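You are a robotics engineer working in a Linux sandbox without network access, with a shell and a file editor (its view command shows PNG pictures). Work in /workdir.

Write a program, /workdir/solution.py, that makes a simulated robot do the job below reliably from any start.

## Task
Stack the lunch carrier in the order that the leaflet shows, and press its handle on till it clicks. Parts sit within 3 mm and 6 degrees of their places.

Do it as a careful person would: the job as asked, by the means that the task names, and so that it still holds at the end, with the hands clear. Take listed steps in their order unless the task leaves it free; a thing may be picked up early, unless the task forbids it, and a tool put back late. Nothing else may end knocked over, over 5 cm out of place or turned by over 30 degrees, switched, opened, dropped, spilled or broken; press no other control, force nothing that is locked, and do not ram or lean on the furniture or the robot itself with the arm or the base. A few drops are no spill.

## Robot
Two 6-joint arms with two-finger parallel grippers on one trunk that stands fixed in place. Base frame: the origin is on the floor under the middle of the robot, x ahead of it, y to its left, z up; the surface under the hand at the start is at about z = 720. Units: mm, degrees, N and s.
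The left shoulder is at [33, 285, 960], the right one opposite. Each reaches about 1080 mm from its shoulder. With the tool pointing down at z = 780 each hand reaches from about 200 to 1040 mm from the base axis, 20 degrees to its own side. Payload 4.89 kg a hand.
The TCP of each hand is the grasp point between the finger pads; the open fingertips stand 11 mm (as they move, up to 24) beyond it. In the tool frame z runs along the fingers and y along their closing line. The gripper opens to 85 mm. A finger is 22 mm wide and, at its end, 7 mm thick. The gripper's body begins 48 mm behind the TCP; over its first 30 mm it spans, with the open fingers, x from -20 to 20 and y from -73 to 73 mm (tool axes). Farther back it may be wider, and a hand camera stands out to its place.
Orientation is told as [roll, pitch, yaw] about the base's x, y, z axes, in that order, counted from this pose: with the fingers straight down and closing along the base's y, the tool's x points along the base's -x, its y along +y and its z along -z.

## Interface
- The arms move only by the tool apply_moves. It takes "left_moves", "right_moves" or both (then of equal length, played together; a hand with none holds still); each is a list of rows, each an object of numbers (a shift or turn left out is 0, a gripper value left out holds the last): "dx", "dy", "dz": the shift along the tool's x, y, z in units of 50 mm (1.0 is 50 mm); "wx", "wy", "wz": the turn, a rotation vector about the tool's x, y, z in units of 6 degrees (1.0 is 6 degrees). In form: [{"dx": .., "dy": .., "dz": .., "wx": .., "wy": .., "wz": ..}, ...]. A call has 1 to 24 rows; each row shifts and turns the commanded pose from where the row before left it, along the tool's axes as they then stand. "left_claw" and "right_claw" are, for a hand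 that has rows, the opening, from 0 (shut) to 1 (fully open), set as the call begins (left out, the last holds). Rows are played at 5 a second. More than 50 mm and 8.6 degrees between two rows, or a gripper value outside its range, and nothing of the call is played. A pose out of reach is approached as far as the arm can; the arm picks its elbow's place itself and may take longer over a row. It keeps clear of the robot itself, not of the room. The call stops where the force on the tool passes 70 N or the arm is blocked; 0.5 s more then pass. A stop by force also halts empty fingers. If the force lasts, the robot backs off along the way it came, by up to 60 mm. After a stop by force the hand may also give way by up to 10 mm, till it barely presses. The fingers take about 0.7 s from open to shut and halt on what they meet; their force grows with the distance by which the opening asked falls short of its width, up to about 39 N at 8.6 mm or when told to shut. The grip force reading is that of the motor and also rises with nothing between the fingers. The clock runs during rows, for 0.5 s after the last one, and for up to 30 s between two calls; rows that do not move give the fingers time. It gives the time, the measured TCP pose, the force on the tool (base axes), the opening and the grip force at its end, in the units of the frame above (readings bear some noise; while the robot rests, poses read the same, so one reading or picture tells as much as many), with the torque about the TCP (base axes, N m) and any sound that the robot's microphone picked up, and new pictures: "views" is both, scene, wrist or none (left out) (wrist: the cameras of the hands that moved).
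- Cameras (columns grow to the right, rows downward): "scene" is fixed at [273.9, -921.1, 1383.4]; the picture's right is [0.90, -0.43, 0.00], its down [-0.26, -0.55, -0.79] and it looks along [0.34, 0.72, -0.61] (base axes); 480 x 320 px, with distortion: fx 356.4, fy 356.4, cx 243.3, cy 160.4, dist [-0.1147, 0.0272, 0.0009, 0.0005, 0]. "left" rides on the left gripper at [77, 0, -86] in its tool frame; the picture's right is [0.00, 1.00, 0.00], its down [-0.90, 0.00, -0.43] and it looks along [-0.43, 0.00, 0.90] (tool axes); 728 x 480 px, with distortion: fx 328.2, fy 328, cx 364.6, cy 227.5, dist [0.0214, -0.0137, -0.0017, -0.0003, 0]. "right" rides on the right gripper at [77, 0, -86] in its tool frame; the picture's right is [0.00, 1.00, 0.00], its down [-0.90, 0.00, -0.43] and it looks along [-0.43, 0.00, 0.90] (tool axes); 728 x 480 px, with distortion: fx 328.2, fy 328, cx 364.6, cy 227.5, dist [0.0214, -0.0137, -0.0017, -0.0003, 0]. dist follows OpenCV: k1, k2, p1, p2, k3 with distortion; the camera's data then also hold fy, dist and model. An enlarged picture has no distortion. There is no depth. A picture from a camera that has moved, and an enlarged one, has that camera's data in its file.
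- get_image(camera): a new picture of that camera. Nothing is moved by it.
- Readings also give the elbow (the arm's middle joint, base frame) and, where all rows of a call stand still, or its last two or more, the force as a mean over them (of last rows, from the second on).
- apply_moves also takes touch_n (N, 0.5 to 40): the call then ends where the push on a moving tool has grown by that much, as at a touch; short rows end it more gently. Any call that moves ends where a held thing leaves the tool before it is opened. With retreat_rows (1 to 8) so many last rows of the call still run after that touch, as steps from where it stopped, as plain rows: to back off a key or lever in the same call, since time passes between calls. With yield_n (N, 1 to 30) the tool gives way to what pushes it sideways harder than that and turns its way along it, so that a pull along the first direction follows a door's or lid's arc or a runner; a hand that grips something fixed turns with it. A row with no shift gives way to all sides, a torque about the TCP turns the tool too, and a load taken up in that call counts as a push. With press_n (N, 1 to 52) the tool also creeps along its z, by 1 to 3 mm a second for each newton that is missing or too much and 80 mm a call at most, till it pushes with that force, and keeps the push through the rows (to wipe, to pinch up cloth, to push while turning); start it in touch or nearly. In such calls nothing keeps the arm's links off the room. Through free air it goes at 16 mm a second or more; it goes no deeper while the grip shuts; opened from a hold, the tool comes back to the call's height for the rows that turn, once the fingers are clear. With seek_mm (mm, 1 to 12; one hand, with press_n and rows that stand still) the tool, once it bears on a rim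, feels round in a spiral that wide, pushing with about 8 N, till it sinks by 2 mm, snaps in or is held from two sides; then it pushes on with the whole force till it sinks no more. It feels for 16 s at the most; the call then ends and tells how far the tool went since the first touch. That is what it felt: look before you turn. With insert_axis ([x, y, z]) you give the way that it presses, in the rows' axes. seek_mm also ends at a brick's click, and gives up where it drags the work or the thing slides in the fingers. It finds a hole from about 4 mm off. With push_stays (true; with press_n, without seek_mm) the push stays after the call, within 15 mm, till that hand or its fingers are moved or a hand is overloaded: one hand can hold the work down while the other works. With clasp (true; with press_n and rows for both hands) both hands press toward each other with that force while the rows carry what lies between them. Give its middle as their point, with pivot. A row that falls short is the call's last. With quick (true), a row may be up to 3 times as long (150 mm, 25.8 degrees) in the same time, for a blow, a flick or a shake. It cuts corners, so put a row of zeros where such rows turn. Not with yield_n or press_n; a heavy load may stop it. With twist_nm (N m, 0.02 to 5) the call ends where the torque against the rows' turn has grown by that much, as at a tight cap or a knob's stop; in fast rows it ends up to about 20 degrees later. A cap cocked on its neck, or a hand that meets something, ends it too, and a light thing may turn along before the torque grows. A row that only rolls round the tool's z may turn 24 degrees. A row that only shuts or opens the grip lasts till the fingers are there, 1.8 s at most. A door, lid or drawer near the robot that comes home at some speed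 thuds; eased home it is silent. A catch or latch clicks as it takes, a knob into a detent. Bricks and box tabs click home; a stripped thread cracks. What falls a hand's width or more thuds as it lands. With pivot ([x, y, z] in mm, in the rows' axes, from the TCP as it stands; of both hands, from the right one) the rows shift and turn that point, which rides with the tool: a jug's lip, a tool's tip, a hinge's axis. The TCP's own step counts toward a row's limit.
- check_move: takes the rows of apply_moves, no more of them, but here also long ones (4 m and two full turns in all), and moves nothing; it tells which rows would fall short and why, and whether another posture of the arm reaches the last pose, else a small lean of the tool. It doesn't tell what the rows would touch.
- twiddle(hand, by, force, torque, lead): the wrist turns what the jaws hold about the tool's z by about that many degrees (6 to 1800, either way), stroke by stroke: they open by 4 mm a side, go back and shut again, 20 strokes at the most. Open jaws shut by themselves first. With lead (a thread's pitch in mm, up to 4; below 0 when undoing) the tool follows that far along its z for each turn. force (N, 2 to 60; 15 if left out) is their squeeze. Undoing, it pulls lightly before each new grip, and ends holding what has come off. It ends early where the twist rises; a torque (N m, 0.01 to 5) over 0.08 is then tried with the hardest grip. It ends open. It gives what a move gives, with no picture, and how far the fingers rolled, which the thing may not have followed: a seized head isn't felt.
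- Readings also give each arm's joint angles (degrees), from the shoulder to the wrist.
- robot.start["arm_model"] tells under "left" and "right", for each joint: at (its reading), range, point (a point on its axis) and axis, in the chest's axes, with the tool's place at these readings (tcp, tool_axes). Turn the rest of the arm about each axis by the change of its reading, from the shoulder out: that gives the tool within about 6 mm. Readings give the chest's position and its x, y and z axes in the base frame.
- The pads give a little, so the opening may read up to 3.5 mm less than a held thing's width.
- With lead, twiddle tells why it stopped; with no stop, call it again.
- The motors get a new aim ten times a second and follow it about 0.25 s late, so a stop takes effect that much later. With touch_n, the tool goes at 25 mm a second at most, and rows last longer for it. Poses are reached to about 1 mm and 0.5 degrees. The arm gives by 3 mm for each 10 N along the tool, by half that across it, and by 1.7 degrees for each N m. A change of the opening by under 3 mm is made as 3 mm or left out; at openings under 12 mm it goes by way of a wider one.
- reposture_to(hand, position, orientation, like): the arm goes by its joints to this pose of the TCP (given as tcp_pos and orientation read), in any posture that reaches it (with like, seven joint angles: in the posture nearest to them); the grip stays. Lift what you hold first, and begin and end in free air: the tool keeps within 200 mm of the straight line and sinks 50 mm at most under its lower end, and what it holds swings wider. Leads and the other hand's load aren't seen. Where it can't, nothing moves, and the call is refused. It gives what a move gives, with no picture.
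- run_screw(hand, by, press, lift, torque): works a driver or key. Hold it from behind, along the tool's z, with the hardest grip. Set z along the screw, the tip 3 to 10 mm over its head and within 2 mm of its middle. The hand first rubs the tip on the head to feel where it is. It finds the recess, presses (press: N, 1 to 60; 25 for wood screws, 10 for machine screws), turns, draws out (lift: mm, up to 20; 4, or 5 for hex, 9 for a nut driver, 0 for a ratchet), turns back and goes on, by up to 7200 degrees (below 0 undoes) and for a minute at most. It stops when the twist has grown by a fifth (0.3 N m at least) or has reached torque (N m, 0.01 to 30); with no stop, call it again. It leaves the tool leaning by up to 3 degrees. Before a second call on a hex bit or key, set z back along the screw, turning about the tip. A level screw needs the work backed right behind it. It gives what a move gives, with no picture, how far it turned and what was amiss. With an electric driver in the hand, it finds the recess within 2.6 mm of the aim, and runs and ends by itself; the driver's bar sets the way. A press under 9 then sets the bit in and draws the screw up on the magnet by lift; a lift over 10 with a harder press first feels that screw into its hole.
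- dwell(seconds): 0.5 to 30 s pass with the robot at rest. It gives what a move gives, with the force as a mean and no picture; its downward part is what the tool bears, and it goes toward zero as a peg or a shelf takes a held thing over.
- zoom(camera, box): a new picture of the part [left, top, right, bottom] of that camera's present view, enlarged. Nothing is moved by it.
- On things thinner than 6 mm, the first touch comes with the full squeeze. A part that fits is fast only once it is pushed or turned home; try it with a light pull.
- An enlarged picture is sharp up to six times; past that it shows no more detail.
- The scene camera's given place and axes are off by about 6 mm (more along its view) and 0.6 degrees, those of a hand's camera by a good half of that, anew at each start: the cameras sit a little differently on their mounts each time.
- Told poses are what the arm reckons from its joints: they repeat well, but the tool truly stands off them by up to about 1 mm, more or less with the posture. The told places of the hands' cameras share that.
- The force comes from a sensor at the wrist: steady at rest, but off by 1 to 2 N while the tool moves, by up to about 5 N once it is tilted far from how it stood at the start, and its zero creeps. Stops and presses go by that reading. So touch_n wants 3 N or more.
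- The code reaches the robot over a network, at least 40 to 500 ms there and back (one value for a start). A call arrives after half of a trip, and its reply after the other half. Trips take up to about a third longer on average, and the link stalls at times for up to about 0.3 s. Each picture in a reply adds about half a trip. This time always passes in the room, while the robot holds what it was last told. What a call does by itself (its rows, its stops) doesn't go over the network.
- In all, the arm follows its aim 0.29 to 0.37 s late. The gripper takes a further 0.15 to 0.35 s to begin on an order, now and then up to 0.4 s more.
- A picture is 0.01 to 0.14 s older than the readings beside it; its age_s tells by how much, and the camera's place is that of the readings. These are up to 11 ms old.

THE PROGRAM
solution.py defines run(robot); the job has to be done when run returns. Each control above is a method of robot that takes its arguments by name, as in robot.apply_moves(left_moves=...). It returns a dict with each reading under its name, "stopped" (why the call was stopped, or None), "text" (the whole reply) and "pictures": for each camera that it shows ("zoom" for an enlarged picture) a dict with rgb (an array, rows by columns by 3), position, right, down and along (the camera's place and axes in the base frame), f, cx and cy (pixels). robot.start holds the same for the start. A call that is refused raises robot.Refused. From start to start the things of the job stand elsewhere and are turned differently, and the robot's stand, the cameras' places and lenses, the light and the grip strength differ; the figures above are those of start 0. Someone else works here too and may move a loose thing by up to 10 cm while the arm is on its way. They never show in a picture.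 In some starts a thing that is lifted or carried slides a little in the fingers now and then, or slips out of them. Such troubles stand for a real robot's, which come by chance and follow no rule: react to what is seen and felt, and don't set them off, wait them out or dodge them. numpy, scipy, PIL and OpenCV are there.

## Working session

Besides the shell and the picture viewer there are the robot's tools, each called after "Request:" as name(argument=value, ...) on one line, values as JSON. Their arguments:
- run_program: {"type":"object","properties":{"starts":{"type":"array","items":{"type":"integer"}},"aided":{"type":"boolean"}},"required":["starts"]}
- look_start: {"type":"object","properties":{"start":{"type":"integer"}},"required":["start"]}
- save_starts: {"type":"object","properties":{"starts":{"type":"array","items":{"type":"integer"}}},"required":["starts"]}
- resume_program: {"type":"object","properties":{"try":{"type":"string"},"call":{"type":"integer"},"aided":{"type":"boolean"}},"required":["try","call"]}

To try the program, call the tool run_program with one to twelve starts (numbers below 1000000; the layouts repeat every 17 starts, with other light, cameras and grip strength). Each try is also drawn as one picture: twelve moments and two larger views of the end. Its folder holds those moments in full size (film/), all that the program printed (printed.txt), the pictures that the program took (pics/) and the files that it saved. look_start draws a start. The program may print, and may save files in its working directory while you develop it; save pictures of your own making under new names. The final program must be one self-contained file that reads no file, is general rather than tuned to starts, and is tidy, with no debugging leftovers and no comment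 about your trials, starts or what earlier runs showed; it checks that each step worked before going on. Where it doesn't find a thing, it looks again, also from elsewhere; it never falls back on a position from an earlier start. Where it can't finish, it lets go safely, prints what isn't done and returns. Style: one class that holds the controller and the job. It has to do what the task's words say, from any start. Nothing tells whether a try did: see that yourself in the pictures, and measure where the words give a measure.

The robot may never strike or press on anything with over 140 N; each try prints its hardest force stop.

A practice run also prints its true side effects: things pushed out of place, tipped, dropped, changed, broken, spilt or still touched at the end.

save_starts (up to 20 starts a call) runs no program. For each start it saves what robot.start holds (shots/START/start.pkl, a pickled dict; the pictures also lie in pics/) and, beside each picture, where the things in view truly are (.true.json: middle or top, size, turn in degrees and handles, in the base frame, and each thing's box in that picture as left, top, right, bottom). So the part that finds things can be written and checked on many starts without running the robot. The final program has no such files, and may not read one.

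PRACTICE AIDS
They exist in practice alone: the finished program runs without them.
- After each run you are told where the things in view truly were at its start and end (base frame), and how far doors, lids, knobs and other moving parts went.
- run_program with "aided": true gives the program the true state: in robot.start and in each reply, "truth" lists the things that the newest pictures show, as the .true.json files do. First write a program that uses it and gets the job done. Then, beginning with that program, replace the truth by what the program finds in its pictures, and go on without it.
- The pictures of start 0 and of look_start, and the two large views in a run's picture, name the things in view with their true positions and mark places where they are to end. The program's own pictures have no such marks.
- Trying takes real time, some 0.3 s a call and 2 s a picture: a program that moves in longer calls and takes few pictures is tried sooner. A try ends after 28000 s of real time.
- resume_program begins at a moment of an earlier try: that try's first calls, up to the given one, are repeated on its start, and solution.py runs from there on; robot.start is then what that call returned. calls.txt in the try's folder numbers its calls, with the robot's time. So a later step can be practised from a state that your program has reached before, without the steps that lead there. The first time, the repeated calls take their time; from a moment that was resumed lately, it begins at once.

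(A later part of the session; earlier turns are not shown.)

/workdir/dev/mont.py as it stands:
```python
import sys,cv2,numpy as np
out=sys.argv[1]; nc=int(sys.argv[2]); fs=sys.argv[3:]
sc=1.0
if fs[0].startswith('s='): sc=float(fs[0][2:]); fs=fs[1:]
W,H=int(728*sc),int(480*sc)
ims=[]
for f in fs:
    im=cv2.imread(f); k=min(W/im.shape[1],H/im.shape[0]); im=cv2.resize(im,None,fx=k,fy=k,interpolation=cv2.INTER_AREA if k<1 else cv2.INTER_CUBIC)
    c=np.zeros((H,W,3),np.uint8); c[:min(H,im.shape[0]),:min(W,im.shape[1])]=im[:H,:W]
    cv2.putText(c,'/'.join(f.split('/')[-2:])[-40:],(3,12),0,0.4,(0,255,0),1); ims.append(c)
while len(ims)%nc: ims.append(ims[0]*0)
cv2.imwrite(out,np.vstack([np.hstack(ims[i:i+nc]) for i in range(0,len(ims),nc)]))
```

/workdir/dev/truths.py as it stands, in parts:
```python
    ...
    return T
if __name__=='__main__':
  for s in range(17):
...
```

```bash
cd /workdir/runs/004_start1; grep -v RESYNC printed.txt | grep '^t ' | sed -n '15,38p' | cut -c1-130; python3 ../../dev/mont.py ../../dev/m.png 3 s=0.7 lying0z.png lying1z.png lying3z.png pre.png inhand.png held0z.png held1z.png lidhand.png lidheld0z.png lidheld1z.png hpre.png hhand.png
```

```text
t 33.2 right [616.6, -402.8, 851.4] [-0.3, -0.1, 21.2] F [-0.7, -0.1, -0.2] T [0.0, -0.1, 0.01] w 25.9 0.1 stop None {}
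t 36.7 right [616.5, -402.5, 784.3] [-0.3, -0.1, 21.2] F [-0.1, -0.6, -0.1] T [0.11, -0.02, 0.0] w 25.9 0.2 stop None {}
t 39.7 right [616.6, -402.5, 784.4] [-0.2, -0.2, 21.2] F [-0.3, -0.8, 0.4] T [0.15, 0.07, 0.0] w 5.2 35.1 stop None {}
t 41.5 right [616.4, -402.5, 851.6] [0.0, -0.1, 21.2] F [-0.3, -0.3, -2.9] T [0.17, 0.01, -0.02] w 5.2 35.4 stop None {}
t 44.9 right [519.8, -120.2, 1051.0] [0.1, -0.1, -0.1] F [0.4, -0.5, -2.6] T [0.21, 0.06, 0.0] w 5.2 35.3 stop None {}
t 48.5 left [519.8, 299.4, 1000.1] [0.3, -64.5, -90.4] F [-1.2, -0.4, 1.2] T [0.25, -0.08, 0.17] w 85.1 0.0 stop None {}
t 50.9 left [519.4, 45.2, 1062.1] [0.0, -64.5, -90.0] F [-1.2, -0.2, 0.7] T [0.18, -0.09, 0.16] w 85.1 0.0 stop None {}
t 53.5 right [519.2, -120.2, 1130.9] [0.1, -0.1, -0.1] F [-0.6, -0.1, -2.5] T [0.15, -0.08, -0.01] w 5.2 35.1 stop None {}
t 56.9 left [399.8, 399.7, 1049.9] [0.4, -64.6, -90.1] F [-0.5, -0.4, 1.2] T [0.25, -0.06, 0.08] w 85.1 0.0 stop None {}
t 59.3 right [616.8, -402.6, 1001.4] [-0.1, 0.0, 21.3] F [0.0, 0.1, -2.3] T [0.1, 0.06, 0.0] w 5.2 35.0 stop None {}
t 61.1 right [617.1, -402.4, 796.7] [-0.1, 0.0, 21.2] F [-0.3, -0.6, -2.3] T [0.22, -0.02, 0.02] w 5.2 35.1 stop None {}
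t 62.8 right [617.0, -402.6, 784.6] [-0.1, 0.0, 21.2] F [0.4, -0.8, -2.1] T [0.21, 0.1, 0.0] w 5.2 35.1 stop stopped in row 1 (rig
t 65.0 right [617.0, -402.6, 784.7] [-0.1, 0.0, 21.2] F [0.6, -0.7, 0.0] T [0.1, 0.09, 0.0] w 25.9 0.1 stop None {}
t 67.7 right [616.7, -402.7, 999.1] [0.1, 0.0, 20.7] F [-0.5, -0.6, -0.2] T [0.09, -0.08, 0.01] w 25.9 0.1 stop None {}
t 71.4 right [764.9, -16.6, 999.6] [0.0, 0.0, 29.6] F [-0.3, -0.3, -0.2] T [0.04, -0.04, 0.0] w 50.7 0.0 stop None {}
t 74.0 right [764.7, -15.4, 799.2] [0.0, 0.0, 29.6] F [-0.5, -0.5, 0.4] T [0.07, -0.09, 0.0] w 50.7 0.1 stop None {}
t 76.4 right [765.0, -15.2, 760.4] [0.0, 0.0, 29.6] F [-0.2, -0.8, 0.3] T [0.13, -0.03, 0.02] w 50.7 0.2 stop None {}
t 79.2 right [765.0, -15.2, 760.2] [0.0, 0.0, 30.0] F [-0.7, -0.7, 1.0] T [0.1, -0.09, 0.02] w 23.7 37.3 stop None {}
t 81.7 right [764.2, -15.1, 998.9] [0.0, 0.0, 30.0] F [-0.2, -0.2, -1.0] T [0.04, -0.05, 0.0] w 23.7 36.7 stop None {}
t 85.0 right [520.2, -119.3, 1048.1] [0.0, 0.1, 89.7] F [0.2, -0.4, -1.1] T [0.08, 0.02, 0.0] w 23.7 36.9 stop None {}
t 87.9 left [519.4, 69.8, 1057.9] [0.0, -64.5, -90.1] F [-0.7, 0.0, 1.3] T [0.23, -0.06, 0.11] w 85.1 0.0 stop None {}
t 90.5 right [519.8, -119.7, 1128.6] [0.0, 0.1, 89.7] F [0.2, -0.5, -1.3] T [0.07, 0.01, 0.0] w 23.7 36.4 stop None {}
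t 93.6 left [399.6, 400.6, 1049.9] [0.4, -64.6, -90.1] F [-0.5, -0.5, 1.1] T [0.26, -0.06, 0.08] w 85.1 0.0 stop None {}
t 96.0 right [764.3, -15.1, 998.4] [-0.2, 0.0, 30.0] F [-0.5, -0.2, -0.8] T [0.03, -0.08, 0.01] w 23.7 36.5 stop None {}
```

View /workdir/dev/m.png

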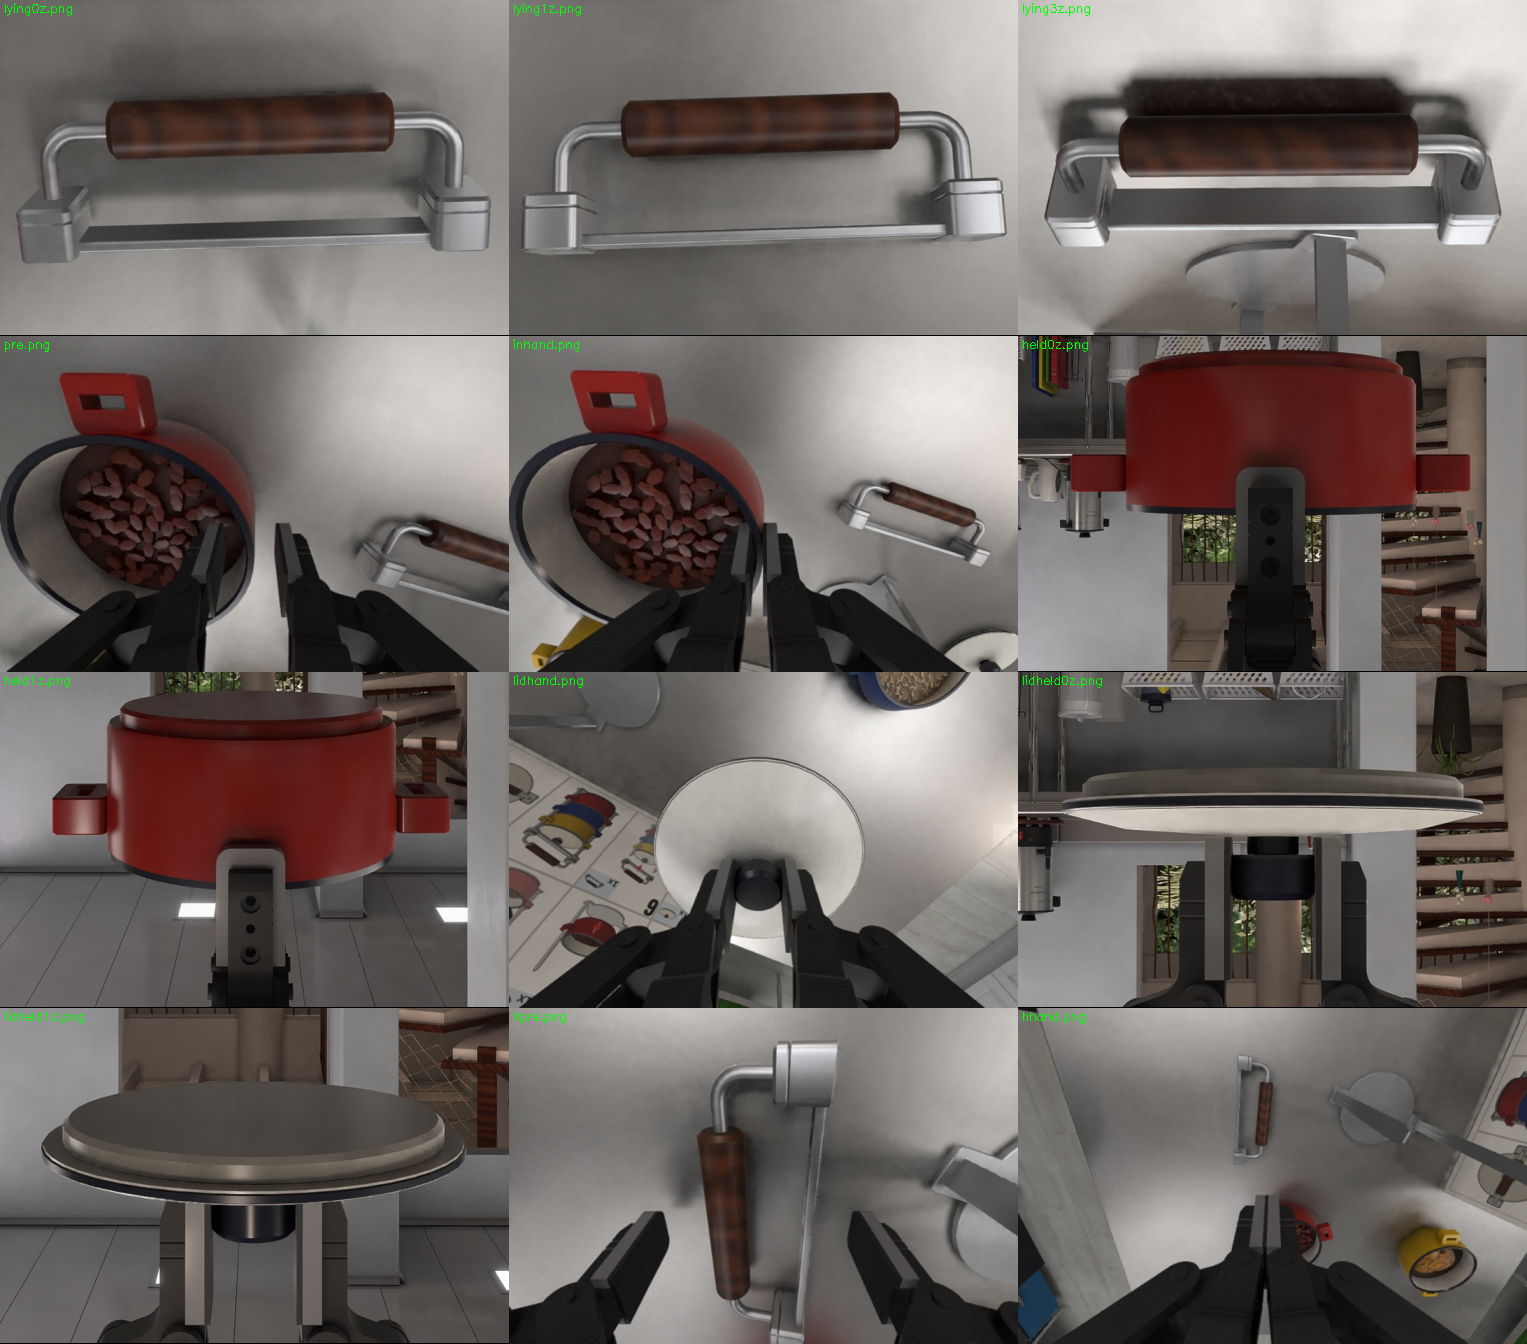

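```bash
cd /workdir; python3 - <<'E'
import pickle,cv2,numpy as np
for n in ['red0','red0z']:
    p=pickle.load(open(f'runs/003_start0/{n}.pkl','rb')); print({k:v for k,v in p.items() if k not in('rgb','truth')})
def crop(f,x,y,w=182,h=120,k=4):
    im=cv2.imread(f)[y:y+h,x:x+w]; im=(255*(im/255.)**0.7).astype(np.uint8); return cv2.resize(im,None,fx=k,fy=k,interpolation=cv2.INTER_CUBIC)
a=crop('runs/004_start1/held0z.png',60,150); b=crop('runs/004_start1/inhand.png',70,35,k=4)
c=crop('runs/003_start0/red5z.png',75,200); d=crop('runs/004_start1/lying1z.png',546,215)
cv2.imwrite('dev/m.png',np.vstack([np.hstack([a,b]),np.hstack([c,d])]))
E
```

```text
{'position': array([ 473.7, -283.1,  989.8]), 'right': array([ 0.0013,  1.    , -0.    ]), 'down': array([ 0.9021, -0.0012,  0.4315]), 'along': array([ 4.315e-01, -5.000e-04, -9.021e-01]), 'f': 328.2, 'cx': 364.6, 'cy': 227.5, 'fy': 328.0, 'dist': array([ 0.0214, -0.0137, -0.0017, -0.0003,  0.    ]), 'model': 'radial', 'age_s': 0.11, 'tcp': (array([ 551. , -282.5,  903.4]), array([[-9.99998477e-01,  1.74532571e-03,  3.04617110e-06],
       [ 1.74532837e-03,  9.99996954e-01,  1.74532571e-03],
       [-2.11758237e-22,  1.74532837e-03, -9.99998477e-01]]))}
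{'position': array([ 473.7, -283.1,  989.8]), 'right': array([ 0.0013,  1.    , -0.    ]), 'down': array([ 0.9021, -0.0012,  0.4315]), 'along': array([ 4.315e-01, -5.000e-04, -9.021e-01]), 'f': 894.1, 'cx': 364.0, 'cy': 240.4, 'age_s': 0.116}
```

View /workdir/dev/m.png

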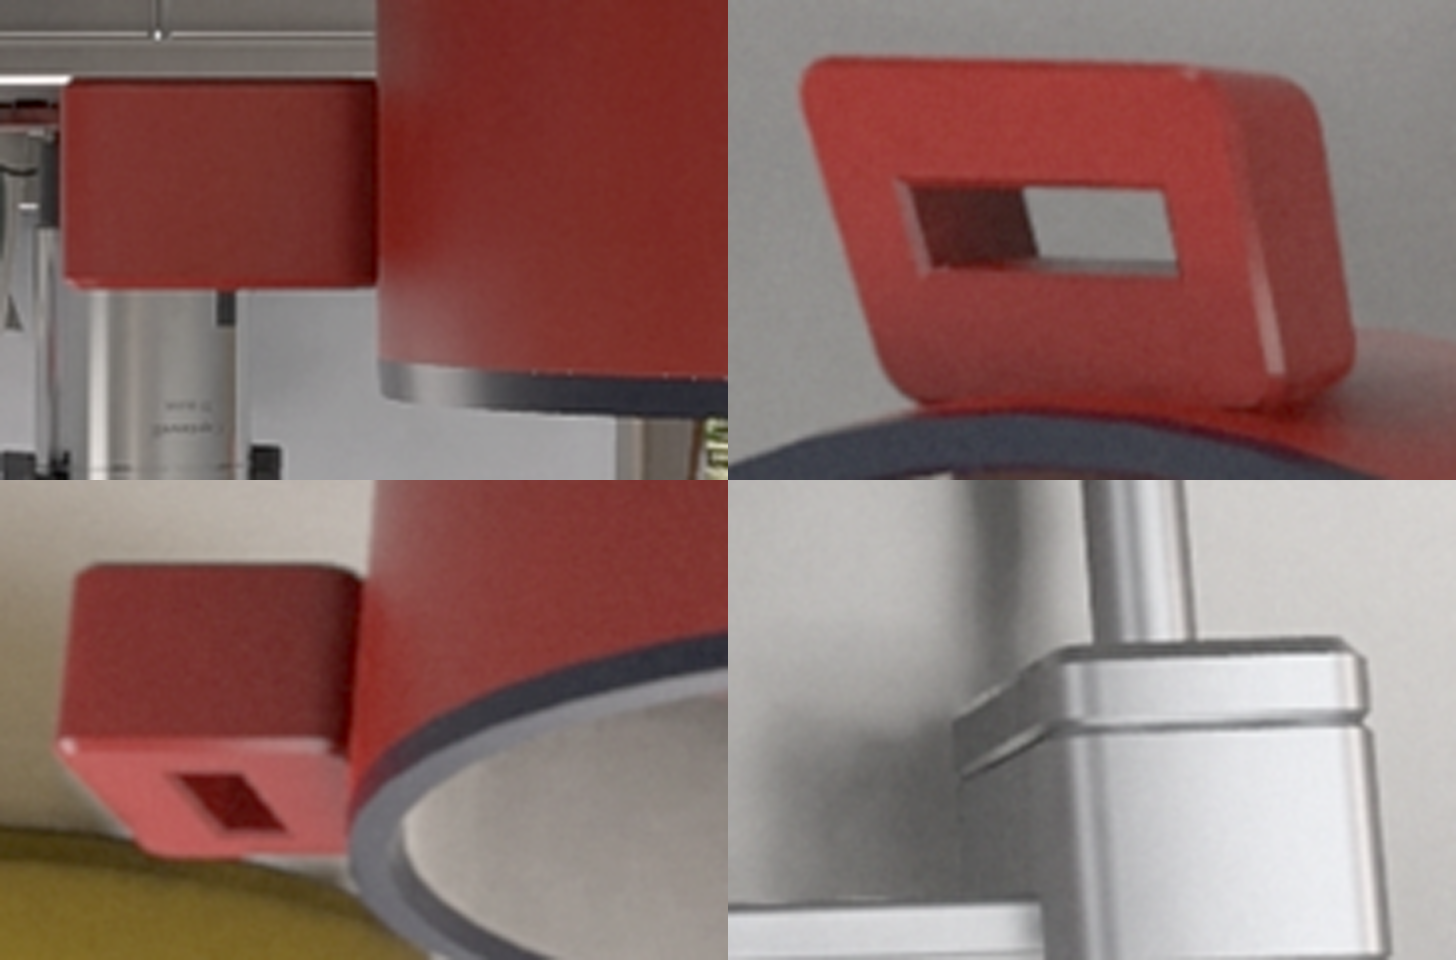

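```bash
cd /workdir; cat > dev/vis.py <<'E'
from types import SimpleNamespace as Record

import cv2
import numpy as np
from scipy.spatial.transform import Rotation

X, Y, Z = np.eye(3)


# ---------------------------------------------------------------- poses

def unit(v):
    return v / np.maximum(np.linalg.norm(v, axis=-1, keepdims=True), 1e-9)


def turn(vector):
    """Rotation matrix of a rotation vector given in degrees."""
    return Rotation.from_rotvec(np.asarray(vector, float), degrees=True).as_matrix()


def turn_vector(matrix):
    return Rotation.from_matrix(matrix).as_rotvec(degrees=True)


def pose(position=(0, 0, 0), rotation=np.eye(3)):
    matrix = np.eye(4)
    matrix[:3, :3], matrix[:3, 3] = rotation, position
    return matrix


def inverse(p):
    return np.linalg.inv(p)


def carry(p, points):
    return np.asarray(points, float) @ p[:3, :3].T + p[:3, 3]


def shifted(p, shift):
    return pose(p[:3, 3] + shift, p[:3, :3])


def nudged(p, step):
    """The pose shifted by step[:3] and turned about its own origin by step[3:]."""
    return pose(p[:3, 3] + step[:3], turn(step[3:]) @ p[:3, :3])


def difference(p, q):
    """The step that nudges q onto p."""
    return np.r_[p[:3, 3] - q[:3, 3], turn_vector(p[:3, :3] @ q[:3, :3].T)]


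def heading(p):
    return np.degrees(np.arctan2(p[1, 0], p[0, 0]))


def wrapped(angle, period=360.0):
    return (angle + period / 2) % period - period / 2


# ---------------------------------------------------------------- shapes
# A shape has outline samples and solids that hide what lies behind them.
# A sample is a row: point, tangent, two half sides of the cross-section,
# its corner radius, and a flag for bars darker than their surroundings.

def bar(start, end, side_a=(0, 0, 0), side_b=(0, 0, 0), radius=0.0, dark=0, spacing=2.5):
    start, end = np.array(start, float), np.array(end, float)
    count = max(2, round(np.linalg.norm(end - start) / spacing)) if isinstance(spacing, float) else spacing
    points = start + np.outer((np.arange(count) + 0.5) / count, end - start)
    return np.c_[points, np.tile(np.r_[unit(end - start), side_a, side_b, radius, dark], (count, 1))]


def ring(z, ring_radius, half_width, half_height, radius, dark, count):
    angle = (np.arange(count) + 0.5) * 2 * np.pi / count
    out = np.c_[np.cos(angle), np.sin(angle), 0 * angle]
    rest = np.tile(np.r_[half_height * Z, radius, dark], (count, 1))
    return np.c_[out * ring_radius + z * Z, np.cross(Z, out), out * half_width, rest]


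def box_outline(centre, half, radius, counts):
    rows = []
    for i in range(3):
        along = np.eye(3)[i] * (half[i] - 2 * radius)
        sides = [np.eye(3)[j] * (half[j] - radius) for j in range(3) if j != i]
        if counts[i]:
            rows.append(bar(centre - along, centre + along, *sides, radius, 0, counts[i]))
    return np.vstack(rows)


def box(centre, half, rotation=np.eye(3)):
    return pose(centre, rotation), np.array(half, float), False


def cylinder(centre, radius, half_length, rotation=np.eye(3)):
    return pose(centre, rotation), np.array([radius, radius, half_length], float), True


def placed(solids, p):
    return [(p @ place, half, is_round) for place, half, is_round in solids]


def hidden(eye, points, solids):
    """Which points have one of the solids between them and the eye."""
    covered = np.zeros(len(points), bool)
    for place, half, is_round in solids:
        origin = (eye - place[:3, 3]) @ place[:3, :3]
        ray = (points - eye) @ place[:3, :3]
        ray[np.abs(ray) < 1e-9] = 1e-9
        low, high = (-half - origin) / ray, (half - origin) / ray
        enter, leave = np.minimum(low, high).max(1), np.maximum(low, high).min(1)
        if is_round:
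            a = (ray[:, :2] ** 2).sum(1)
            b = ray[:, :2] @ origin[:2]
            root = np.sqrt(np.maximum(b * b - a * (origin[:2] @ origin[:2] - half[0] ** 2), 0))
            enter, leave = np.maximum(enter, (-b - root) / a), np.minimum(leave, (-b + root) / a)
        covered |= np.maximum(enter, 0) < np.minimum(leave, 1)
    return covered


def silhouette(shape, p, eye):
    """Outline points of a shape as seen from the eye, with tangents, outward normals and dark flags."""
    rows = np.vstack([shape.outline, shape.outline])
    side = np.repeat([1.0, -1.0], len(shape.outline))[:, None]
    points = carry(p, rows[:, :3])
    tangent, a, b = (rows[:, i:i + 3] @ p[:3, :3].T for i in (3, 6, 9))
    across = np.cross(tangent, unit(points - eye))
    normal = side * unit(across)
    for half_side in (a, b):
        points = points + half_side * np.sign((half_side * normal).sum(1, keepdims=True))
    return points + rows[:, 12:13] * normal, tangent, normal, rows[:, 13], np.linalg.norm(across, axis=1) > 0.2


# ---------------------------------------------------------------- pictures

def make_view(picture, mount=np.eye(4), solids=()):
    """A picture with its camera; mount corrects the told camera pose, solids are in the way."""
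    axes = np.c_[picture["right"], picture["down"], picture["along"]]
    told = pose(picture["position"], Rotation.from_matrix(axes).as_matrix())
    image = picture["rgb"].astype(np.float32)
    image *= 128 / max(float(np.median(image[::4, ::4])), 30)
    camera = told @ mount
    return Record(told=told, camera=camera, eye=camera[:3, 3], image=image, solids=list(solids), blurred={},
                  focal=np.array([picture["f"], picture.get("fy", picture["f"])], float),
                  centre=np.array([picture["cx"], picture["cy"]], float) + PIXEL_OFFSET,
                  dist=np.array(picture.get("dist", np.zeros(5)), float),
                  size=np.array(image.shape[1::-1], float))


PIXEL_OFFSET = 0.0


def project(view, points):
    local = (np.asarray(points, float) - view.eye) @ view.camera[:3, :3]
    xy = np.clip(local[..., :2] / np.maximum(local[..., 2:], 1.0), -1.7, 1.7)
    if view.dist.any():
        k1, k2, p1, p2, k3 = view.dist
        x, y = xy[..., 0], xy[..., 1]
        r2 = np.minimum(x * x + y * y, 2.5)
        radial = 1 + r2 * (k1 + r2 * (k2 + r2 * k3))
        xy = np.stack([x * radial + 2 * p1 * x * y + p2 * (r2 + 2 * x * x),
                       y * radial + 2 * p2 * x * y + p1 * (r2 + 2 * y * y)], -1)
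    return xy * view.focal + view.centre


def in_picture(view, points, margin=4):
    pixel = project(view, points)
    ahead = (points - view.eye) @ view.camera[:3, 2] > 20
    return ahead & (pixel >= margin).all(-1) & (pixel < view.size - margin).all(-1)


def colours(view, points, blur=0.7):
    """The picture's colours where the points appear."""
    blur = max(0.5, round(2 * blur) / 2)
    if blur not in view.blurred:
        view.blurred[blur] = cv2.GaussianBlur(view.image, (0, 0), blur)
    pixel = project(view, points).astype(np.float32)
    grid = pixel.reshape(len(pixel), -1, 2)
    found = cv2.remap(view.blurred[blur], grid, None, cv2.INTER_LINEAR, borderMode=cv2.BORDER_REPLICATE)
    return found.reshape(pixel.shape[:-1] + (3,))


def visible_outline(view, shape, p, others=()):
    points, tangent, normal, dark, usable = silhouette(shape, p, view.eye)
    usable &= in_picture(view, points)
    index = np.flatnonzero(usable)
    solids = placed(shape.solids, p) + view.solids + list(others)
    index = index[~hidden(view.eye, points[index] + 0.6 * normal[index], solids)]
    return Record(points=points[index], tangent=tangent[index], normal=normal[index], dark=dark[index], index=index)


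def edges_near(view, outline, reach):
    """Offsets (mm) and strengths (0 to 1) of the picture's best edges across each outline point."""
    depth = (outline.points - view.eye) @ view.camera[:3, 2]
    pixel_mm = np.median(depth) / view.focal[0]
    step = max(0.7 * pixel_mm, reach / 24)
    half = int(np.ceil(reach / step)) + 2
    offsets = np.arange(-half, half + 1) * step
    along = np.linspace(-1, 1, 5) * max(1.0, 2 * pixel_mm)
    grid = (outline.points[:, None, None] + outline.normal[:, None, None] * offsets[:, None, None]
            + outline.tangent[:, None, None] * along[:, None])
    profile = colours(view, grid, max(0.8, 0.8 * step / pixel_mm)).mean(2)
    slope = (profile[:, 2:] - profile[:, :-2]) / (profile[:, 1:-1].mean(2, keepdims=True) + 60) * 188
    light = slope.mean(2)
    size = np.sqrt(light ** 2 + 0.5 * ((slope - light[..., None]) ** 2).mean(2))
    size[(outline.dark[:, None] > 0) & (light < 0)] = 0
    left, middle, right = size[:, :-2], size[:, 1:-1], size[:, 2:]
    peak = (middle > left) & (middle >= right)
    place = offsets[2:-2] + step * np.where(peak, 0.5 * (left - right) / np.minimum(left - 2 * middle + right, -1e-6), 0)
    floor = max(2.0, 2.5 * np.quantile(size, 0.35))
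    strength = peak * middle ** 2 / (middle ** 2 + floor ** 2)
    strength *= np.sqrt(middle / (cv2.dilate(middle, np.ones((1, 11), np.uint8)) + 1e-6))
    best = np.argsort(-strength, 1)[:, :4]
    return np.take_along_axis(place, best, 1), np.take_along_axis(strength, best, 1), pixel_mm


def fit(views, shape, guess, freedom, reach=6.0, others=(), prior=None):
    """Fits a shape's outline to the pictures.

    freedom holds the spreads of the six pose errors about the prior (by default the guess).
    The result has the pose, the share of the outline that is borne out, and the remaining spreads.
    """
    prior = guess if prior is None else prior
    stiffness = np.diag(1 / np.square(np.asarray(freedom, float)))
    result = Record(pose=guess, support=0.0, seen=0, spread=np.array(freedom, float), information=np.zeros((6, 6)))
    for span in [s for s in (reach, reach / 2, reach / 4) if s > 2.0] + [2.0, 1.5]:
        p, rows = result.pose, []
        for view in views:
            outline = visible_outline(view, shape, p, others)
            if len(outline.points) >= 8:
                offset, strength, pixel_mm = edges_near(view, outline, span)
                lever = np.radians(np.cross(outline.points - p[:3, 3], outline.normal))
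                rows.append((np.c_[outline.normal, lever], offset, strength,
                             np.full((len(offset), 1), max(0.2, 0.6 * pixel_mm))))
        if not rows:
            return result
        jacobian, offset, strength, finest = (np.vstack(part) for part in zip(*rows))
        step, pull = np.zeros(6), difference(prior, p)
        for width in span * np.geomspace(0.5, 0.12, 12):
            width = np.maximum(width, finest)
            match = strength * np.exp(-0.5 * ((offset - (jacobian @ step)[:, None]) / width) ** 2)
            share = match / (match.sum(1, keepdims=True) + 0.15) / (6 * width ** 2)
            information = jacobian.T @ (jacobian * share.sum(1, keepdims=True))
            step = np.linalg.solve(information + stiffness, jacobian.T @ (share * offset).sum(1) + stiffness @ pull)
        match = strength * np.exp(-0.5 * ((offset - (jacobian @ step)[:, None]) / (2 * finest)) ** 2)
        result = Record(pose=nudged(p, step), support=float(match.max(1).mean()), seen=len(offset),
                        spread=np.sqrt(np.diag(np.linalg.inv(information + stiffness))), information=information)
    return result
E
cat > dev/shapes.py <<'E'
from vis import *
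ALONG_X=turn(90*Y)
TIN=dict(rr=54.5,rw=1.5,rz=53.6,rh=1.4,rc=.3,e0=56,e1=75.5,ew=14,ez0=35,ez1=48,ec=1.,sh=6.,sx=66.,sa=3.,sb=9.5)
def tin(rr,rw,rz,rh,rc,e0,e1,ew,ez0,ez1,ec,sh,sx,sa,sb,slot=True):
    rows=[ring(rz,rr,rw-rc,rh-rc,rc,1,140)]
    solids=[cylinder([0,0,28.2],55.7,23.3)]
    for s in(1,-1):
        c=np.array([s*(e0+e1)/2,0,(ez0+ez1)/2]);h=np.array([(e1-e0)/2,ew,(ez1-ez0)/2])
        rows.append(box_outline(c,h,ec,(8,12,4))); solids.append(box(c,h-.5))
        if slot:
            for t in(1,-1):
                rows.append(bar([s*sx+t*sa,-sb+1,ez1+.2],[s*sx+t*sa,sb-1,ez1+.2],spacing=4))
                rows.append(bar([s*sx-sa+1,t*sb,ez1+.2],[s*sx+sa-1,t*sb,ez1+.2],spacing=2))
    return Record(outline=np.vstack(rows),solids=solids)
FRAME=dict(br=52,bt=3,tw=12,tl=72,sx=66,st=1.25,sw=7.5,zs=190,zt=198,wt=4,tt=1.25)
def frame(br,bt,tw,tl,sx,st,sw,zs,zt,wt,tt):
    rows=[ring(bt/2,br,0,bt/2,0,0,100)];solids=[cylinder([0,0,bt/2],br,bt/2+.5),box([0,0,bt/2],[tl,tw,bt/2+.5])]
    for s in(1,-1):
        rows+=[bar([s*53,0,bt/2],[s*(tl-1),0,bt/2],tw*Y,bt/2*Z,spacing=7),bar([s*(tl-5),-tw+1,bt/2],[s*(tl-5),tw-1,bt/2],5*X,bt/2*Z,spacing=8),
               bar([s*sx,0,10],[s*sx,0,zs-1],st*X,sw*Y,spacing=50),bar([s*sx,-wt+.5,zt-1],[s*sx,wt-.5,zt-1],tt*X,Z,spacing=5)]
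        for t in(1,-1):
            rows.append(bar([s*sx,t*(sw-.1*(sw-wt)),zs+.1*(zt-zs)],[s*sx,t*(wt+.1*(sw-wt)),zt-.1*(zt-zs)],(st+tt)/2*X,spacing=4))
        solids+=[box([s*sx,0,zs/2],[st,sw,zs/2]),box([s*sx,0,zt/2],[tt,wt,zt/2-.3]),box([s*sx,0,zs],[tt,(wt+sw)/2-.5,(zt-zs)/2])]
    return Record(outline=np.vstack(rows),solids=solids)
LID=dict(r=56,z=6.5,h=1.5,kr=12,kz=26,kh=6,kc=1.5)
def lid(r,z,h,kr,kz,kh,kc):
    return Record(outline=np.vstack([ring(z,r-3,2.5,h-.5,.5,0,120),ring(kz,kr-3,3-kc,kh-kc,kc,1,40)]),solids=[cylinder([0,0,z],r-.4,h+1),cylinder([0,0,kz],kr-.5,kh)])
HANDLE=dict(gz=41,gr=8.5,gl=45,b0=57,b1=75,bw=13.5,bh=17,bc=1.,cz=3.5,ch=1.5,cw=8,wx=66,wr=2.8)
def handle(gz,gr,gl,b0,b1,bw,bh,bc,cz,ch,cw,wx,wr):
    rows=[bar([-gl+3,0,gz],[gl-3,0,gz],radius=gr,dark=1,spacing=36),bar([-54,0,cz],[54,0,cz],cw*Y,ch*Z,spacing=36)]
    solids=[cylinder([0,0,gz],gr-.2,gl-.5,ALONG_X),box([0,0,cz],[58,cw,ch])]
    for s in(1,-1):
        c=np.array([s*(b0+b1)/2,0,bh/2]);h=np.array([(b1-b0)/2,bw,bh/2])
        rows+=[box_outline(c,h,bc,(6,9,6)),bar([s*47,0,gz],[s*57,0,gz],radius=wr,spacing=4),bar([s*wx,0,19],[s*wx,0,31],radius=wr,spacing=5)]
        e=ring(s*(gl-2),gr-2.5,1,.5,1.5,1,16); e[:,:12]=(e[:,:12].reshape(-1,3)@ALONG_X.T).reshape(-1,12); e[:,2]+=gz; rows.append(e)
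        solids+=[box(c,h-.5),cylinder([s*wx,0,26],wr-.2,11),cylinder([s*53,0,gz],wr-.2,9,ALONG_X)]
    return Record(outline=np.vstack(rows),solids=solids)
def gripper(w):
    tip=11+13*np.sqrt(max(0,1-(w/85.5)**2))
    out=[box([0,0,-80],[20,75,42])]
    for s in(1,-1):
        out+=[box([0,s*(w/2+7),tip-25],[12.5,8.5,26]),box([0,s*(w/2+16),tip-55],[17,19,17])]
    return out
def draw(view,shape,p,others=(),im=None,col=(0,255,0)):
    if im is None: im=np.clip(view.image[...,::-1],0,255).astype(np.uint8).copy()
    o=visible_outline(view,shape,p,others)
    for u in project(view,o.points): cv2.circle(im,(int(round(u[0]*16)),int(round(u[1]*16))),14,col,-1,cv2.LINE_AA,4)
    return im
def grid(ims,nc,sc=.7,out='/workdir/dev/m.png'):
    W,H=int(728*sc),int(480*sc); ims=[cv2.resize(i,(W,H),interpolation=cv2.INTER_AREA) for i in ims]
    while len(ims)%nc: ims.append(ims[0]*0)
    cv2.imwrite(out,np.vstack([np.hstack(ims[i:i+nc]) for i in range(0,len(ims),nc)]))
CAM=pose([77,0,-86],np.c_[[0,1,0],[-.9021,0,-.4316],[-.4316,0,.9021]])
E
cat > dev/cal.py <<'E'
import sys,pickle
from shapes import *
from scipy.optimize import least_squares
np.set_printoptions(precision=2,suppress=True,linewidth=150)
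def load(f,w=85,mount=np.eye(4)):
    v=make_view(pickle.load(open(f'/workdir/runs/{f}.pkl','rb')),mount); v.solids=placed(gripper(w),v.told@inverse(CAM)); v.name=f; return v
def P(x,y,yaw,z=720): return pose([x,y,z],turn(yaw*Z))
def lying(x,y,yaw,side=1):
    R=turn(yaw*Z)@turn(100*side*X); return pose(np.array([x,y,732])-R@[0,0,24.7],R)
def refine(items,fn,par,fixed,rounds=4,free=(5,5,5,1,1,2)):
    par=dict(par); keys=[k for k in par if k not in fixed]; p0=np.array([par[k] for k in keys],float)
    poses=[p for v,p in items]
    for it in range(rounds):
        sh=fn(**par); obs=[]
        for i,(v,g) in enumerate(items):
            r=fit([v],sh,poses[i],free,8 if it==0 else 3,prior=g); poses[i]=r.pose
            o=visible_outline(v,sh,r.pose); off,st,px=edges_near(v,o,3.)
            m=st*np.exp(-.5*(off/[1.5,1.,.7,.5,.5,.5][it])**2); k=m.argmax(1); a=np.arange(len(k)); ok=m[a,k]>.25
            obs.append((o.index[ok],(o.points+o.normal*off[a,k][:,None])[ok],o.normal[ok],r))
        def res(x):
            s=fn(**{**par,**dict(zip(keys,x))}); out=[(x[:len(keys)]-p0)/3*.2]
            for i,(v,g) in enumerate(items):
                p=nudged(poses[i],x[len(keys)+6*i:][:6]); pts=silhouette(s,p,v.eye)[0]
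                out+=[((pts[obs[i][0]]-obs[i][1])*obs[i][2]).sum(1),difference(p,g)/free*.5]
            return np.concatenate(out)
        r=least_squares(res,np.r_[[par[k] for k in keys],np.zeros(6*len(items))],loss='cauchy',f_scale=.2,max_nfev=15,diff_step=None)
        par.update(zip(keys,r.x)); poses=[nudged(p,r.x[len(keys)+6*i:][:6]) for i,p in enumerate(poses)]
    print({k:round(float(v),2) for k,v in par.items()},'mad',np.median(abs(r.fun)))
    for (v,g),p,o in zip(items,poses,obs): print(v.name,difference(p,g),'sup %.2f n %d'%(o[3].support,o[3].seen),o[3].spread)
    return par,poses
if __name__=='__main__':
    items=[(load(f'003_start0/red{k}z'),P(586,-283,-121)) for k in range(6)]+[(load('002_start0/redz'),P(586,-283,-121))]
    items+=[(load('004_start1/pre',26),P(636,-453,-159))]
    par,poses=refine(items,tin,TIN,['rr','rz','sh','e0'])
    grid([draw(v,tin(**par),p) for (v,g),p in zip(items,poses)][2:],3)
E
cd dev; time python3 cal.py
```

```text
{'rr': 54.5, 'rw': 1.81, 'rz': 53.6, 'rh': 0.67, 'rc': -0.12, 'e0': 56.0, 'e1': 76.36, 'ew': 13.57, 'ez0': 34.17, 'ez1': 47.25, 'ec': 0.63, 'sh': 6.0, 'sx': 66.64, 'sa': 2.46, 'sb': 8.07} mad 0.06020426175416575
003_start0/red0z [ 2.07 -1.76 -2.53 -0.06 -0.65  0.51] sup 0.92 n 398 [0.21 0.11 0.19 0.16 0.18 0.1 ]
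003_start0/red1z [-0.13 -1.44 -2.64  0.35  0.23  0.4 ] sup 0.94 n 396 [0.41 0.32 0.13 0.45 0.56 0.06]
003_start0/red2z [ 1.42 -0.35 -2.82  0.27  0.03  0.49] sup 0.94 n 384 [0.2  0.22 0.2  0.25 0.27 0.08]
003_start0/red3z [-0.08 -1.5  -2.83 -0.34  0.02  0.46] sup 0.93 n 383 [0.19 0.22 0.2  0.25 0.26 0.08]
003_start0/red4z [-0.87 -0.82 -2.74 -0.18  0.41  0.53] sup 0.89 n 392 [0.21 0.14 0.21 0.16 0.19 0.08]
003_start0/red5z [ 1.88 -2.44 -0.94 -0.32 -0.45  0.48] sup 0.78 n 396 [0.26 0.16 0.08 0.06 0.06 0.31]
002_start0/redz [ 3.02 -1.75 -2.59 -0.07 -0.68  0.53] sup 0.84 n 401 [0.3  0.11 0.26 0.15 0.16 0.13]
004_start1/pre [ 3.94  0.52  3.66  1.77 -1.1   2.13] sup 0.30 n 260 [0.32 0.24 0.22 0.3  0.31 0.24]
real	0m8.674s
user	0m13.823s
sys	0m0.228s
```

View /workdir/dev/m.png

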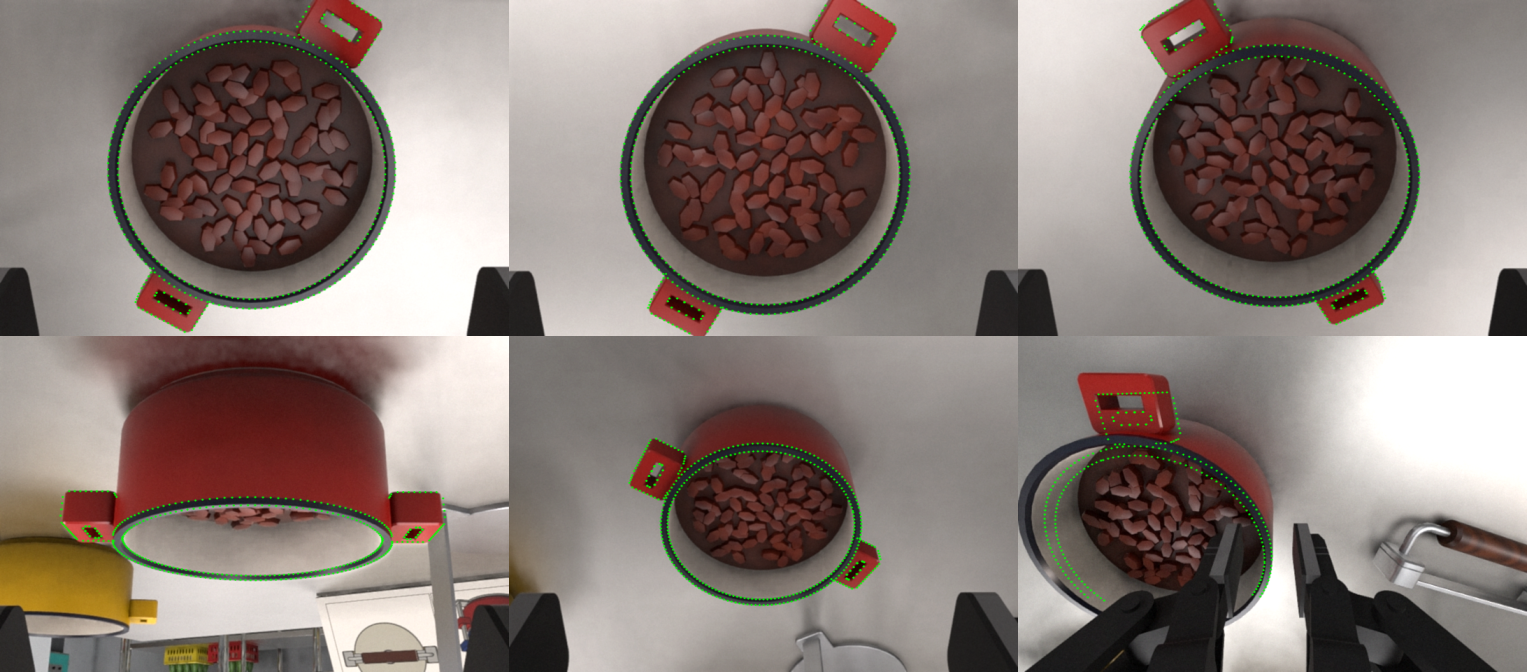

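```bash
cd /workdir/dev; cat > cal2.py <<'E'
from cal import *
def handeye(groups,scale=False):
    # groups: list of (truthpose,[(view,pose)],sym)
    def res(x):
        out=[]; M=nudged(np.eye(4),x[:6]); s=1+x[6]/100 if scale else 1
        for j,(g,obs,symm) in enumerate(groups):
            o=nudged(g,[x[7+3*j],x[8+3*j],0,0,0,x[9+3*j]])
            for v,p in obs:
                q=inverse(v.camera)@p; q[:3,3]*=s
                d=difference(v.told@M@q,o); 
                out.append(d/[.4,.4,.4,.3,.3,.1 if not symm else 1e3])
        return np.concatenate(out+[x[:7]/[4,4,4,.4,.4,.4,1]])
    r=least_squares(res,np.zeros(7+3*len(groups)),loss='soft_l1')
    print('mount',r.x[:6],'scale%',r.x[6],'objs',r.x[7:]); 
    k=0
    for g,obs,_ in groups:
        for v,p in obs: print('  ',v.name,r.fun[k:k+6]*[.4,.4,.4,.3,.3,.1]);k+=6
    return nudged(np.eye(4),r.x[:6])
if __name__=='__main__':
    TIN.update(rr=54.3,rw=1.7,rz=53.7,rh=1.1,e1=75.8,ew=13.5,ez0=34,ez1=47,ec=.7,sx=66.2,sa=2.5,sb=8,rc=.2)
    items=[(load(f'003_start0/red{k}z'),P(586,-283,-121)) for k in range(6)]+[(load('002_start0/redz'),P(586,-283,-121))]
    tp,poses=refine(items,tin,TIN,['rr','rz','sh','e0','rc'])
    G=[(items[0][1],[(v,p) for (v,g),p in zip(items,poses)],0)]
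    M=handeye(G,True)
    ims=[]
    items=[(load(f'003_start0/frame{k}z',85,M),P(791,-211,-150)) for k in range(6)]+[(load('002_start0/framez',85,M),P(791,-211,-150))]
    fp,poses=refine(items,frame,FRAME,['br'],5,(2,2,1,.2,.2,1)); G.append((items[0][1],[(v,p) for (v,g),p in zip(items,poses)],0))
    ims+=[draw(v,frame(**fp),p) for (v,g),p in zip(items,poses)][0:6:2]
    items=[(load(f'003_start0/lid{k}z',85,M),P(591,-17,0)) for k in range(5)]
    lp,poses=refine(items,lid,LID,[],5,(2,2,.5,.2,.2,1)); ims+=[draw(v,lid(**lp),p) for (v,g),p in zip(items,poses)][0:5:4]
    items=[(load(f'003_start0/handle{k}z',85,M),P(814,-73,-16)) for k in range(4)]+[(load('002_start0/handlez',85,M),P(814,-73,-16))]
    hp,poses=refine(items,handle,HANDLE,[],5,(2,2,.5,.2,.2,1)); ims+=[draw(v,handle(**hp),p) for (v,g),p in zip(items,poses)][2:3]
    items2=[(load(f'004_start1/lying{k}z'),lying(604,-242,-88)) for k in range(4)]
    hp,poses=refine(items2+items,handle,hp,['b1'],5,(6,6,6,1,1,1)); ims+=[draw(v,handle(**hp),p) for (v,g),p in zip(items2,poses)][1:4]
    grid(ims,3)
E
python3 cal2.py
```

```text
{'rr': 54.3, 'rw': 1.83, 'rz': 53.7, 'rh': 0.83, 'rc': 0.2, 'e0': 56.0, 'e1': 76.1, 'ew': 13.52, 'ez0': 34.3, 'ez1': 47.37, 'ec': 0.63, 'sh': 6.0, 'sx': 66.39, 'sa': 2.44, 'sb': 8.03} mad 0.060510488247251304
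003_start0/red0z [ 1.67 -1.76 -1.83 -0.06 -0.65  0.51] sup 0.92 n 398 [0.21 0.12 0.19 0.16 0.18 0.1 ]
003_start0/red1z [-0.13 -1.44 -1.84  0.35  0.22  0.41] sup 0.94 n 396 [0.41 0.32 0.13 0.45 0.56 0.06]
003_start0/red2z [ 1.4  -0.59 -2.06  0.29  0.05  0.48] sup 0.94 n 384 [0.2  0.22 0.2  0.25 0.27 0.08]
003_start0/red3z [-0.08 -1.23 -2.06 -0.33  0.02  0.46] sup 0.93 n 383 [0.2  0.23 0.2  0.26 0.27 0.08]
003_start0/red4z [-0.51 -0.61 -2.04 -0.17  0.41  0.53] sup 0.89 n 392 [0.21 0.14 0.21 0.16 0.19 0.08]
003_start0/red5z [ 1.15 -2.01 -0.76 -0.33 -0.44  0.45] sup 0.77 n 397 [0.26 0.16 0.08 0.06 0.06 0.31]
002_start0/redz [ 2.33 -1.75 -1.8  -0.07 -0.7   0.54] sup 0.84 n 401 [0.3  0.11 0.26 0.15 0.16 0.13]
mount [ 1.16  2.02  0.02  0.38 -0.08  0.13] scale% -0.6507037701985621 objs [ 0.54 -0.86  0.34]
   003_start0/red0z [ 0.41 -0.12  0.04 -0.07 -0.27  0.02]
   003_start0/red1z [-0.63  0.16  0.08  0.26  0.6  -0.06]
   003_start0/red2z [ 0.1  -0.14 -0.12 -0.09  0.   -0.  ]
   003_start0/red3z [ 0.13  0.04 -0.13  0.05  0.06 -0.03]
   003_start0/red4z [-0.07 -0.06 -0.16  0.03  0.09  0.04]
   003_start0/red5z [-0.45  0.46  0.29 -0.05 -0.16 -0.02]
   002_start0/redz [ 0.23 -0.2   0.01 -0.07 -0.32  0.05]
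{'br': 52.0, 'bt': 2.21, 'tw': 11.51, 'tl': 72.62, 'sx': 66.94, 'st': 1.47, 'sw': 6.98, 'zs': 197.47, 'zt': 204.56, 'wt': 3.4, 'tt': 0.59} mad 0.10287920446659649
003_start0/frame0z [ 1.7  -1.01 -5.01 -0.11 -0.31 -0.15] sup 0.74 n 334 [0.22 0.09 0.53 0.05 0.06 0.08]
003_start0/frame1z [ 0.63 -1.37 -5.36 -0.14  0.11  0.04] sup 0.67 n 268 [0.16 0.11 0.45 0.07 0.07 0.13]
003_start0/frame2z [ 0.64  0.98 -6.65 -0.02 -0.2  -0.1 ] sup 0.67 n 361 [0.1  0.18 0.54 0.1  0.06 0.13]
003_start0/frame3z [ 1.62 -3.55 -3.71 -0.    0.02 -0.02] sup 0.69 n 370 [0.15 0.22 0.36 0.11 0.07 0.18]
003_start0/frame4z [ 1.05 -0.41 -0.54  0.12 -0.32  0.08] sup 0.73 n 234 [0.44 0.27 0.45 0.07 0.11 0.06]
003_start0/frame5z [ 0.42 -0.8  -5.33  0.01 -0.07 -0.04] sup 0.67 n 265 [0.16 0.13 0.48 0.07 0.07 0.12]
002_start0/framez [ 2.04 -1.09 -3.62 -0.17 -0.6  -0.27] sup 0.65 n 349 [0.32 0.1  0.53 0.05 0.08 0.09]
{'r': 56.02, 'z': 6.73, 'h': 0.5, 'kr': 11.81, 'kz': 25.4, 'kh': 5.38, 'kc': 0.94} mad 0.08427387028113748
003_start0/lid0z [-0.23 -0.91 -0.22 -0.02 -0.23 -0.  ] sup 0.82 n 146 [0.14 0.06 0.25 0.15 0.14 1.  ]
003_start0/lid1z [-0.07 -1.2   0.63 -0.19 -0.28  0.  ] sup 0.80 n 146 [0.07 0.06 0.24 0.15 0.15 1.  ]
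003_start0/lid2z [-0.26 -1.22 -0.41 -0.15 -0.11 -0.  ] sup 0.78 n 144 [0.06 0.1  0.25 0.15 0.16 1.  ]
003_start0/lid3z [-0.2  -0.73 -0.35  0.17  0.03  0.  ] sup 0.79 n 146 [0.06 0.1  0.24 0.15 0.16 1.  ]
003_start0/lid4z [-1.17 -0.7   0.59  0.    0.06  0.  ] sup 0.82 n 120 [0.51 0.12 0.15 0.13 0.15 1.  ]
{'gz': 41.22, 'gr': 9.18, 'gl': 44.19, 'b0': 57.42, 'b1': 74.12, 'bw': 13.23, 'bh': 20.72, 'bc': 1.47, 'cz': 5.46, 'ch': 2.63, 'cw': 7.92, 'wx': 65.49, 'wr': 2.95} mad 0.06969238982974968
003_start0/handle0z [-1.69 -1.19  0.    0.06  0.73 -0.23] sup 0.75 n 209 [0.23 0.08 0.4  0.12 0.18 0.06]
003_start0/handle1z [-1.33 -1.53  0.01 -0.58 -0.01 -0.3 ] sup 0.79 n 195 [0.17 0.08 0.41 0.12 0.17 0.06]
003_start0/handle2z [-0.71 -1.88  0.03 -0.01 -0.02 -0.26] sup 0.76 n 212 [0.09 0.14 0.28 0.14 0.16 0.11]
003_start0/handle3z [-3.45  0.29 -0.05  0.25 -0.01 -0.27] sup 0.65 n 193 [0.64 0.2  0.39 0.13 0.17 0.06]
002_start0/handlez [-2.14 -1.15 -0.13  0.01  0.5  -0.22] sup 0.64 n 220 [0.31 0.09 0.42 0.14 0.17 0.08]
{'gz': 39.87, 'gr': 9.32, 'gl': 44.75, 'b0': 58.36, 'b1': 74.12, 'bw': 13.26, 'bh': 17.29, 'bc': -0.6, 'cz': 2.65, 'ch': 1.58, 'cw': 8.08, 'wx': 66.12, 'wr': 2.96} mad 0.08482049717121534
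004_start1/lying0z [-5.01 -1.01 12.07 -0.02  0.27 -0.14] sup 0.83 n 260 [0.12 0.08 0.23 0.3  0.3  0.16]
004_start1/lying1z [ 0.26 -1.   13.64  0.21 -0.7  -0.1 ] sup 0.84 n 276 [0.05 0.14 0.29 0.41 0.28 0.06]
004_start1/lying2z [ 2.45 -0.82  8.36  0.86  2.88 -0.04] sup 0.82 n 188 [0.06 0.19 0.59 0.51 0.41 0.08]
004_start1/lying3z [-3.14  1.69  3.59  0.55 -1.57  1.03] sup 0.73 n 255 [0.33 0.1  0.14 0.14 0.17 0.27]
003_start0/handle0z [ 0.78 -1.24 -2.49 -0.02 -0.2  -0.38] sup 0.74 n 218 [0.42 0.08 0.77 0.17 0.32 0.07]
003_start0/handle1z [-0.36 -1.59 -0.83 -0.58 -0.48 -0.33] sup 0.78 n 200 [0.24 0.09 0.73 0.16 0.3  0.06]
003_start0/handle2z [-0.22 -0.6  -1.2   0.05 -0.07 -0.28] sup 0.75 n 220 [0.1  0.16 0.35 0.2  0.23 0.13]
003_start0/handle3z [ 0.87 -0.92 -1.08  0.36  0.18 -0.33] sup 0.64 n 202 [1.46 0.42 0.95 0.18 0.31 0.06]
002_start0/handlez [-2.01 -0.82  0.2   0.57  1.55 -0.09] sup 0.60 n 225 [0.8  0.11 1.07 0.24 0.5  0.11]
```

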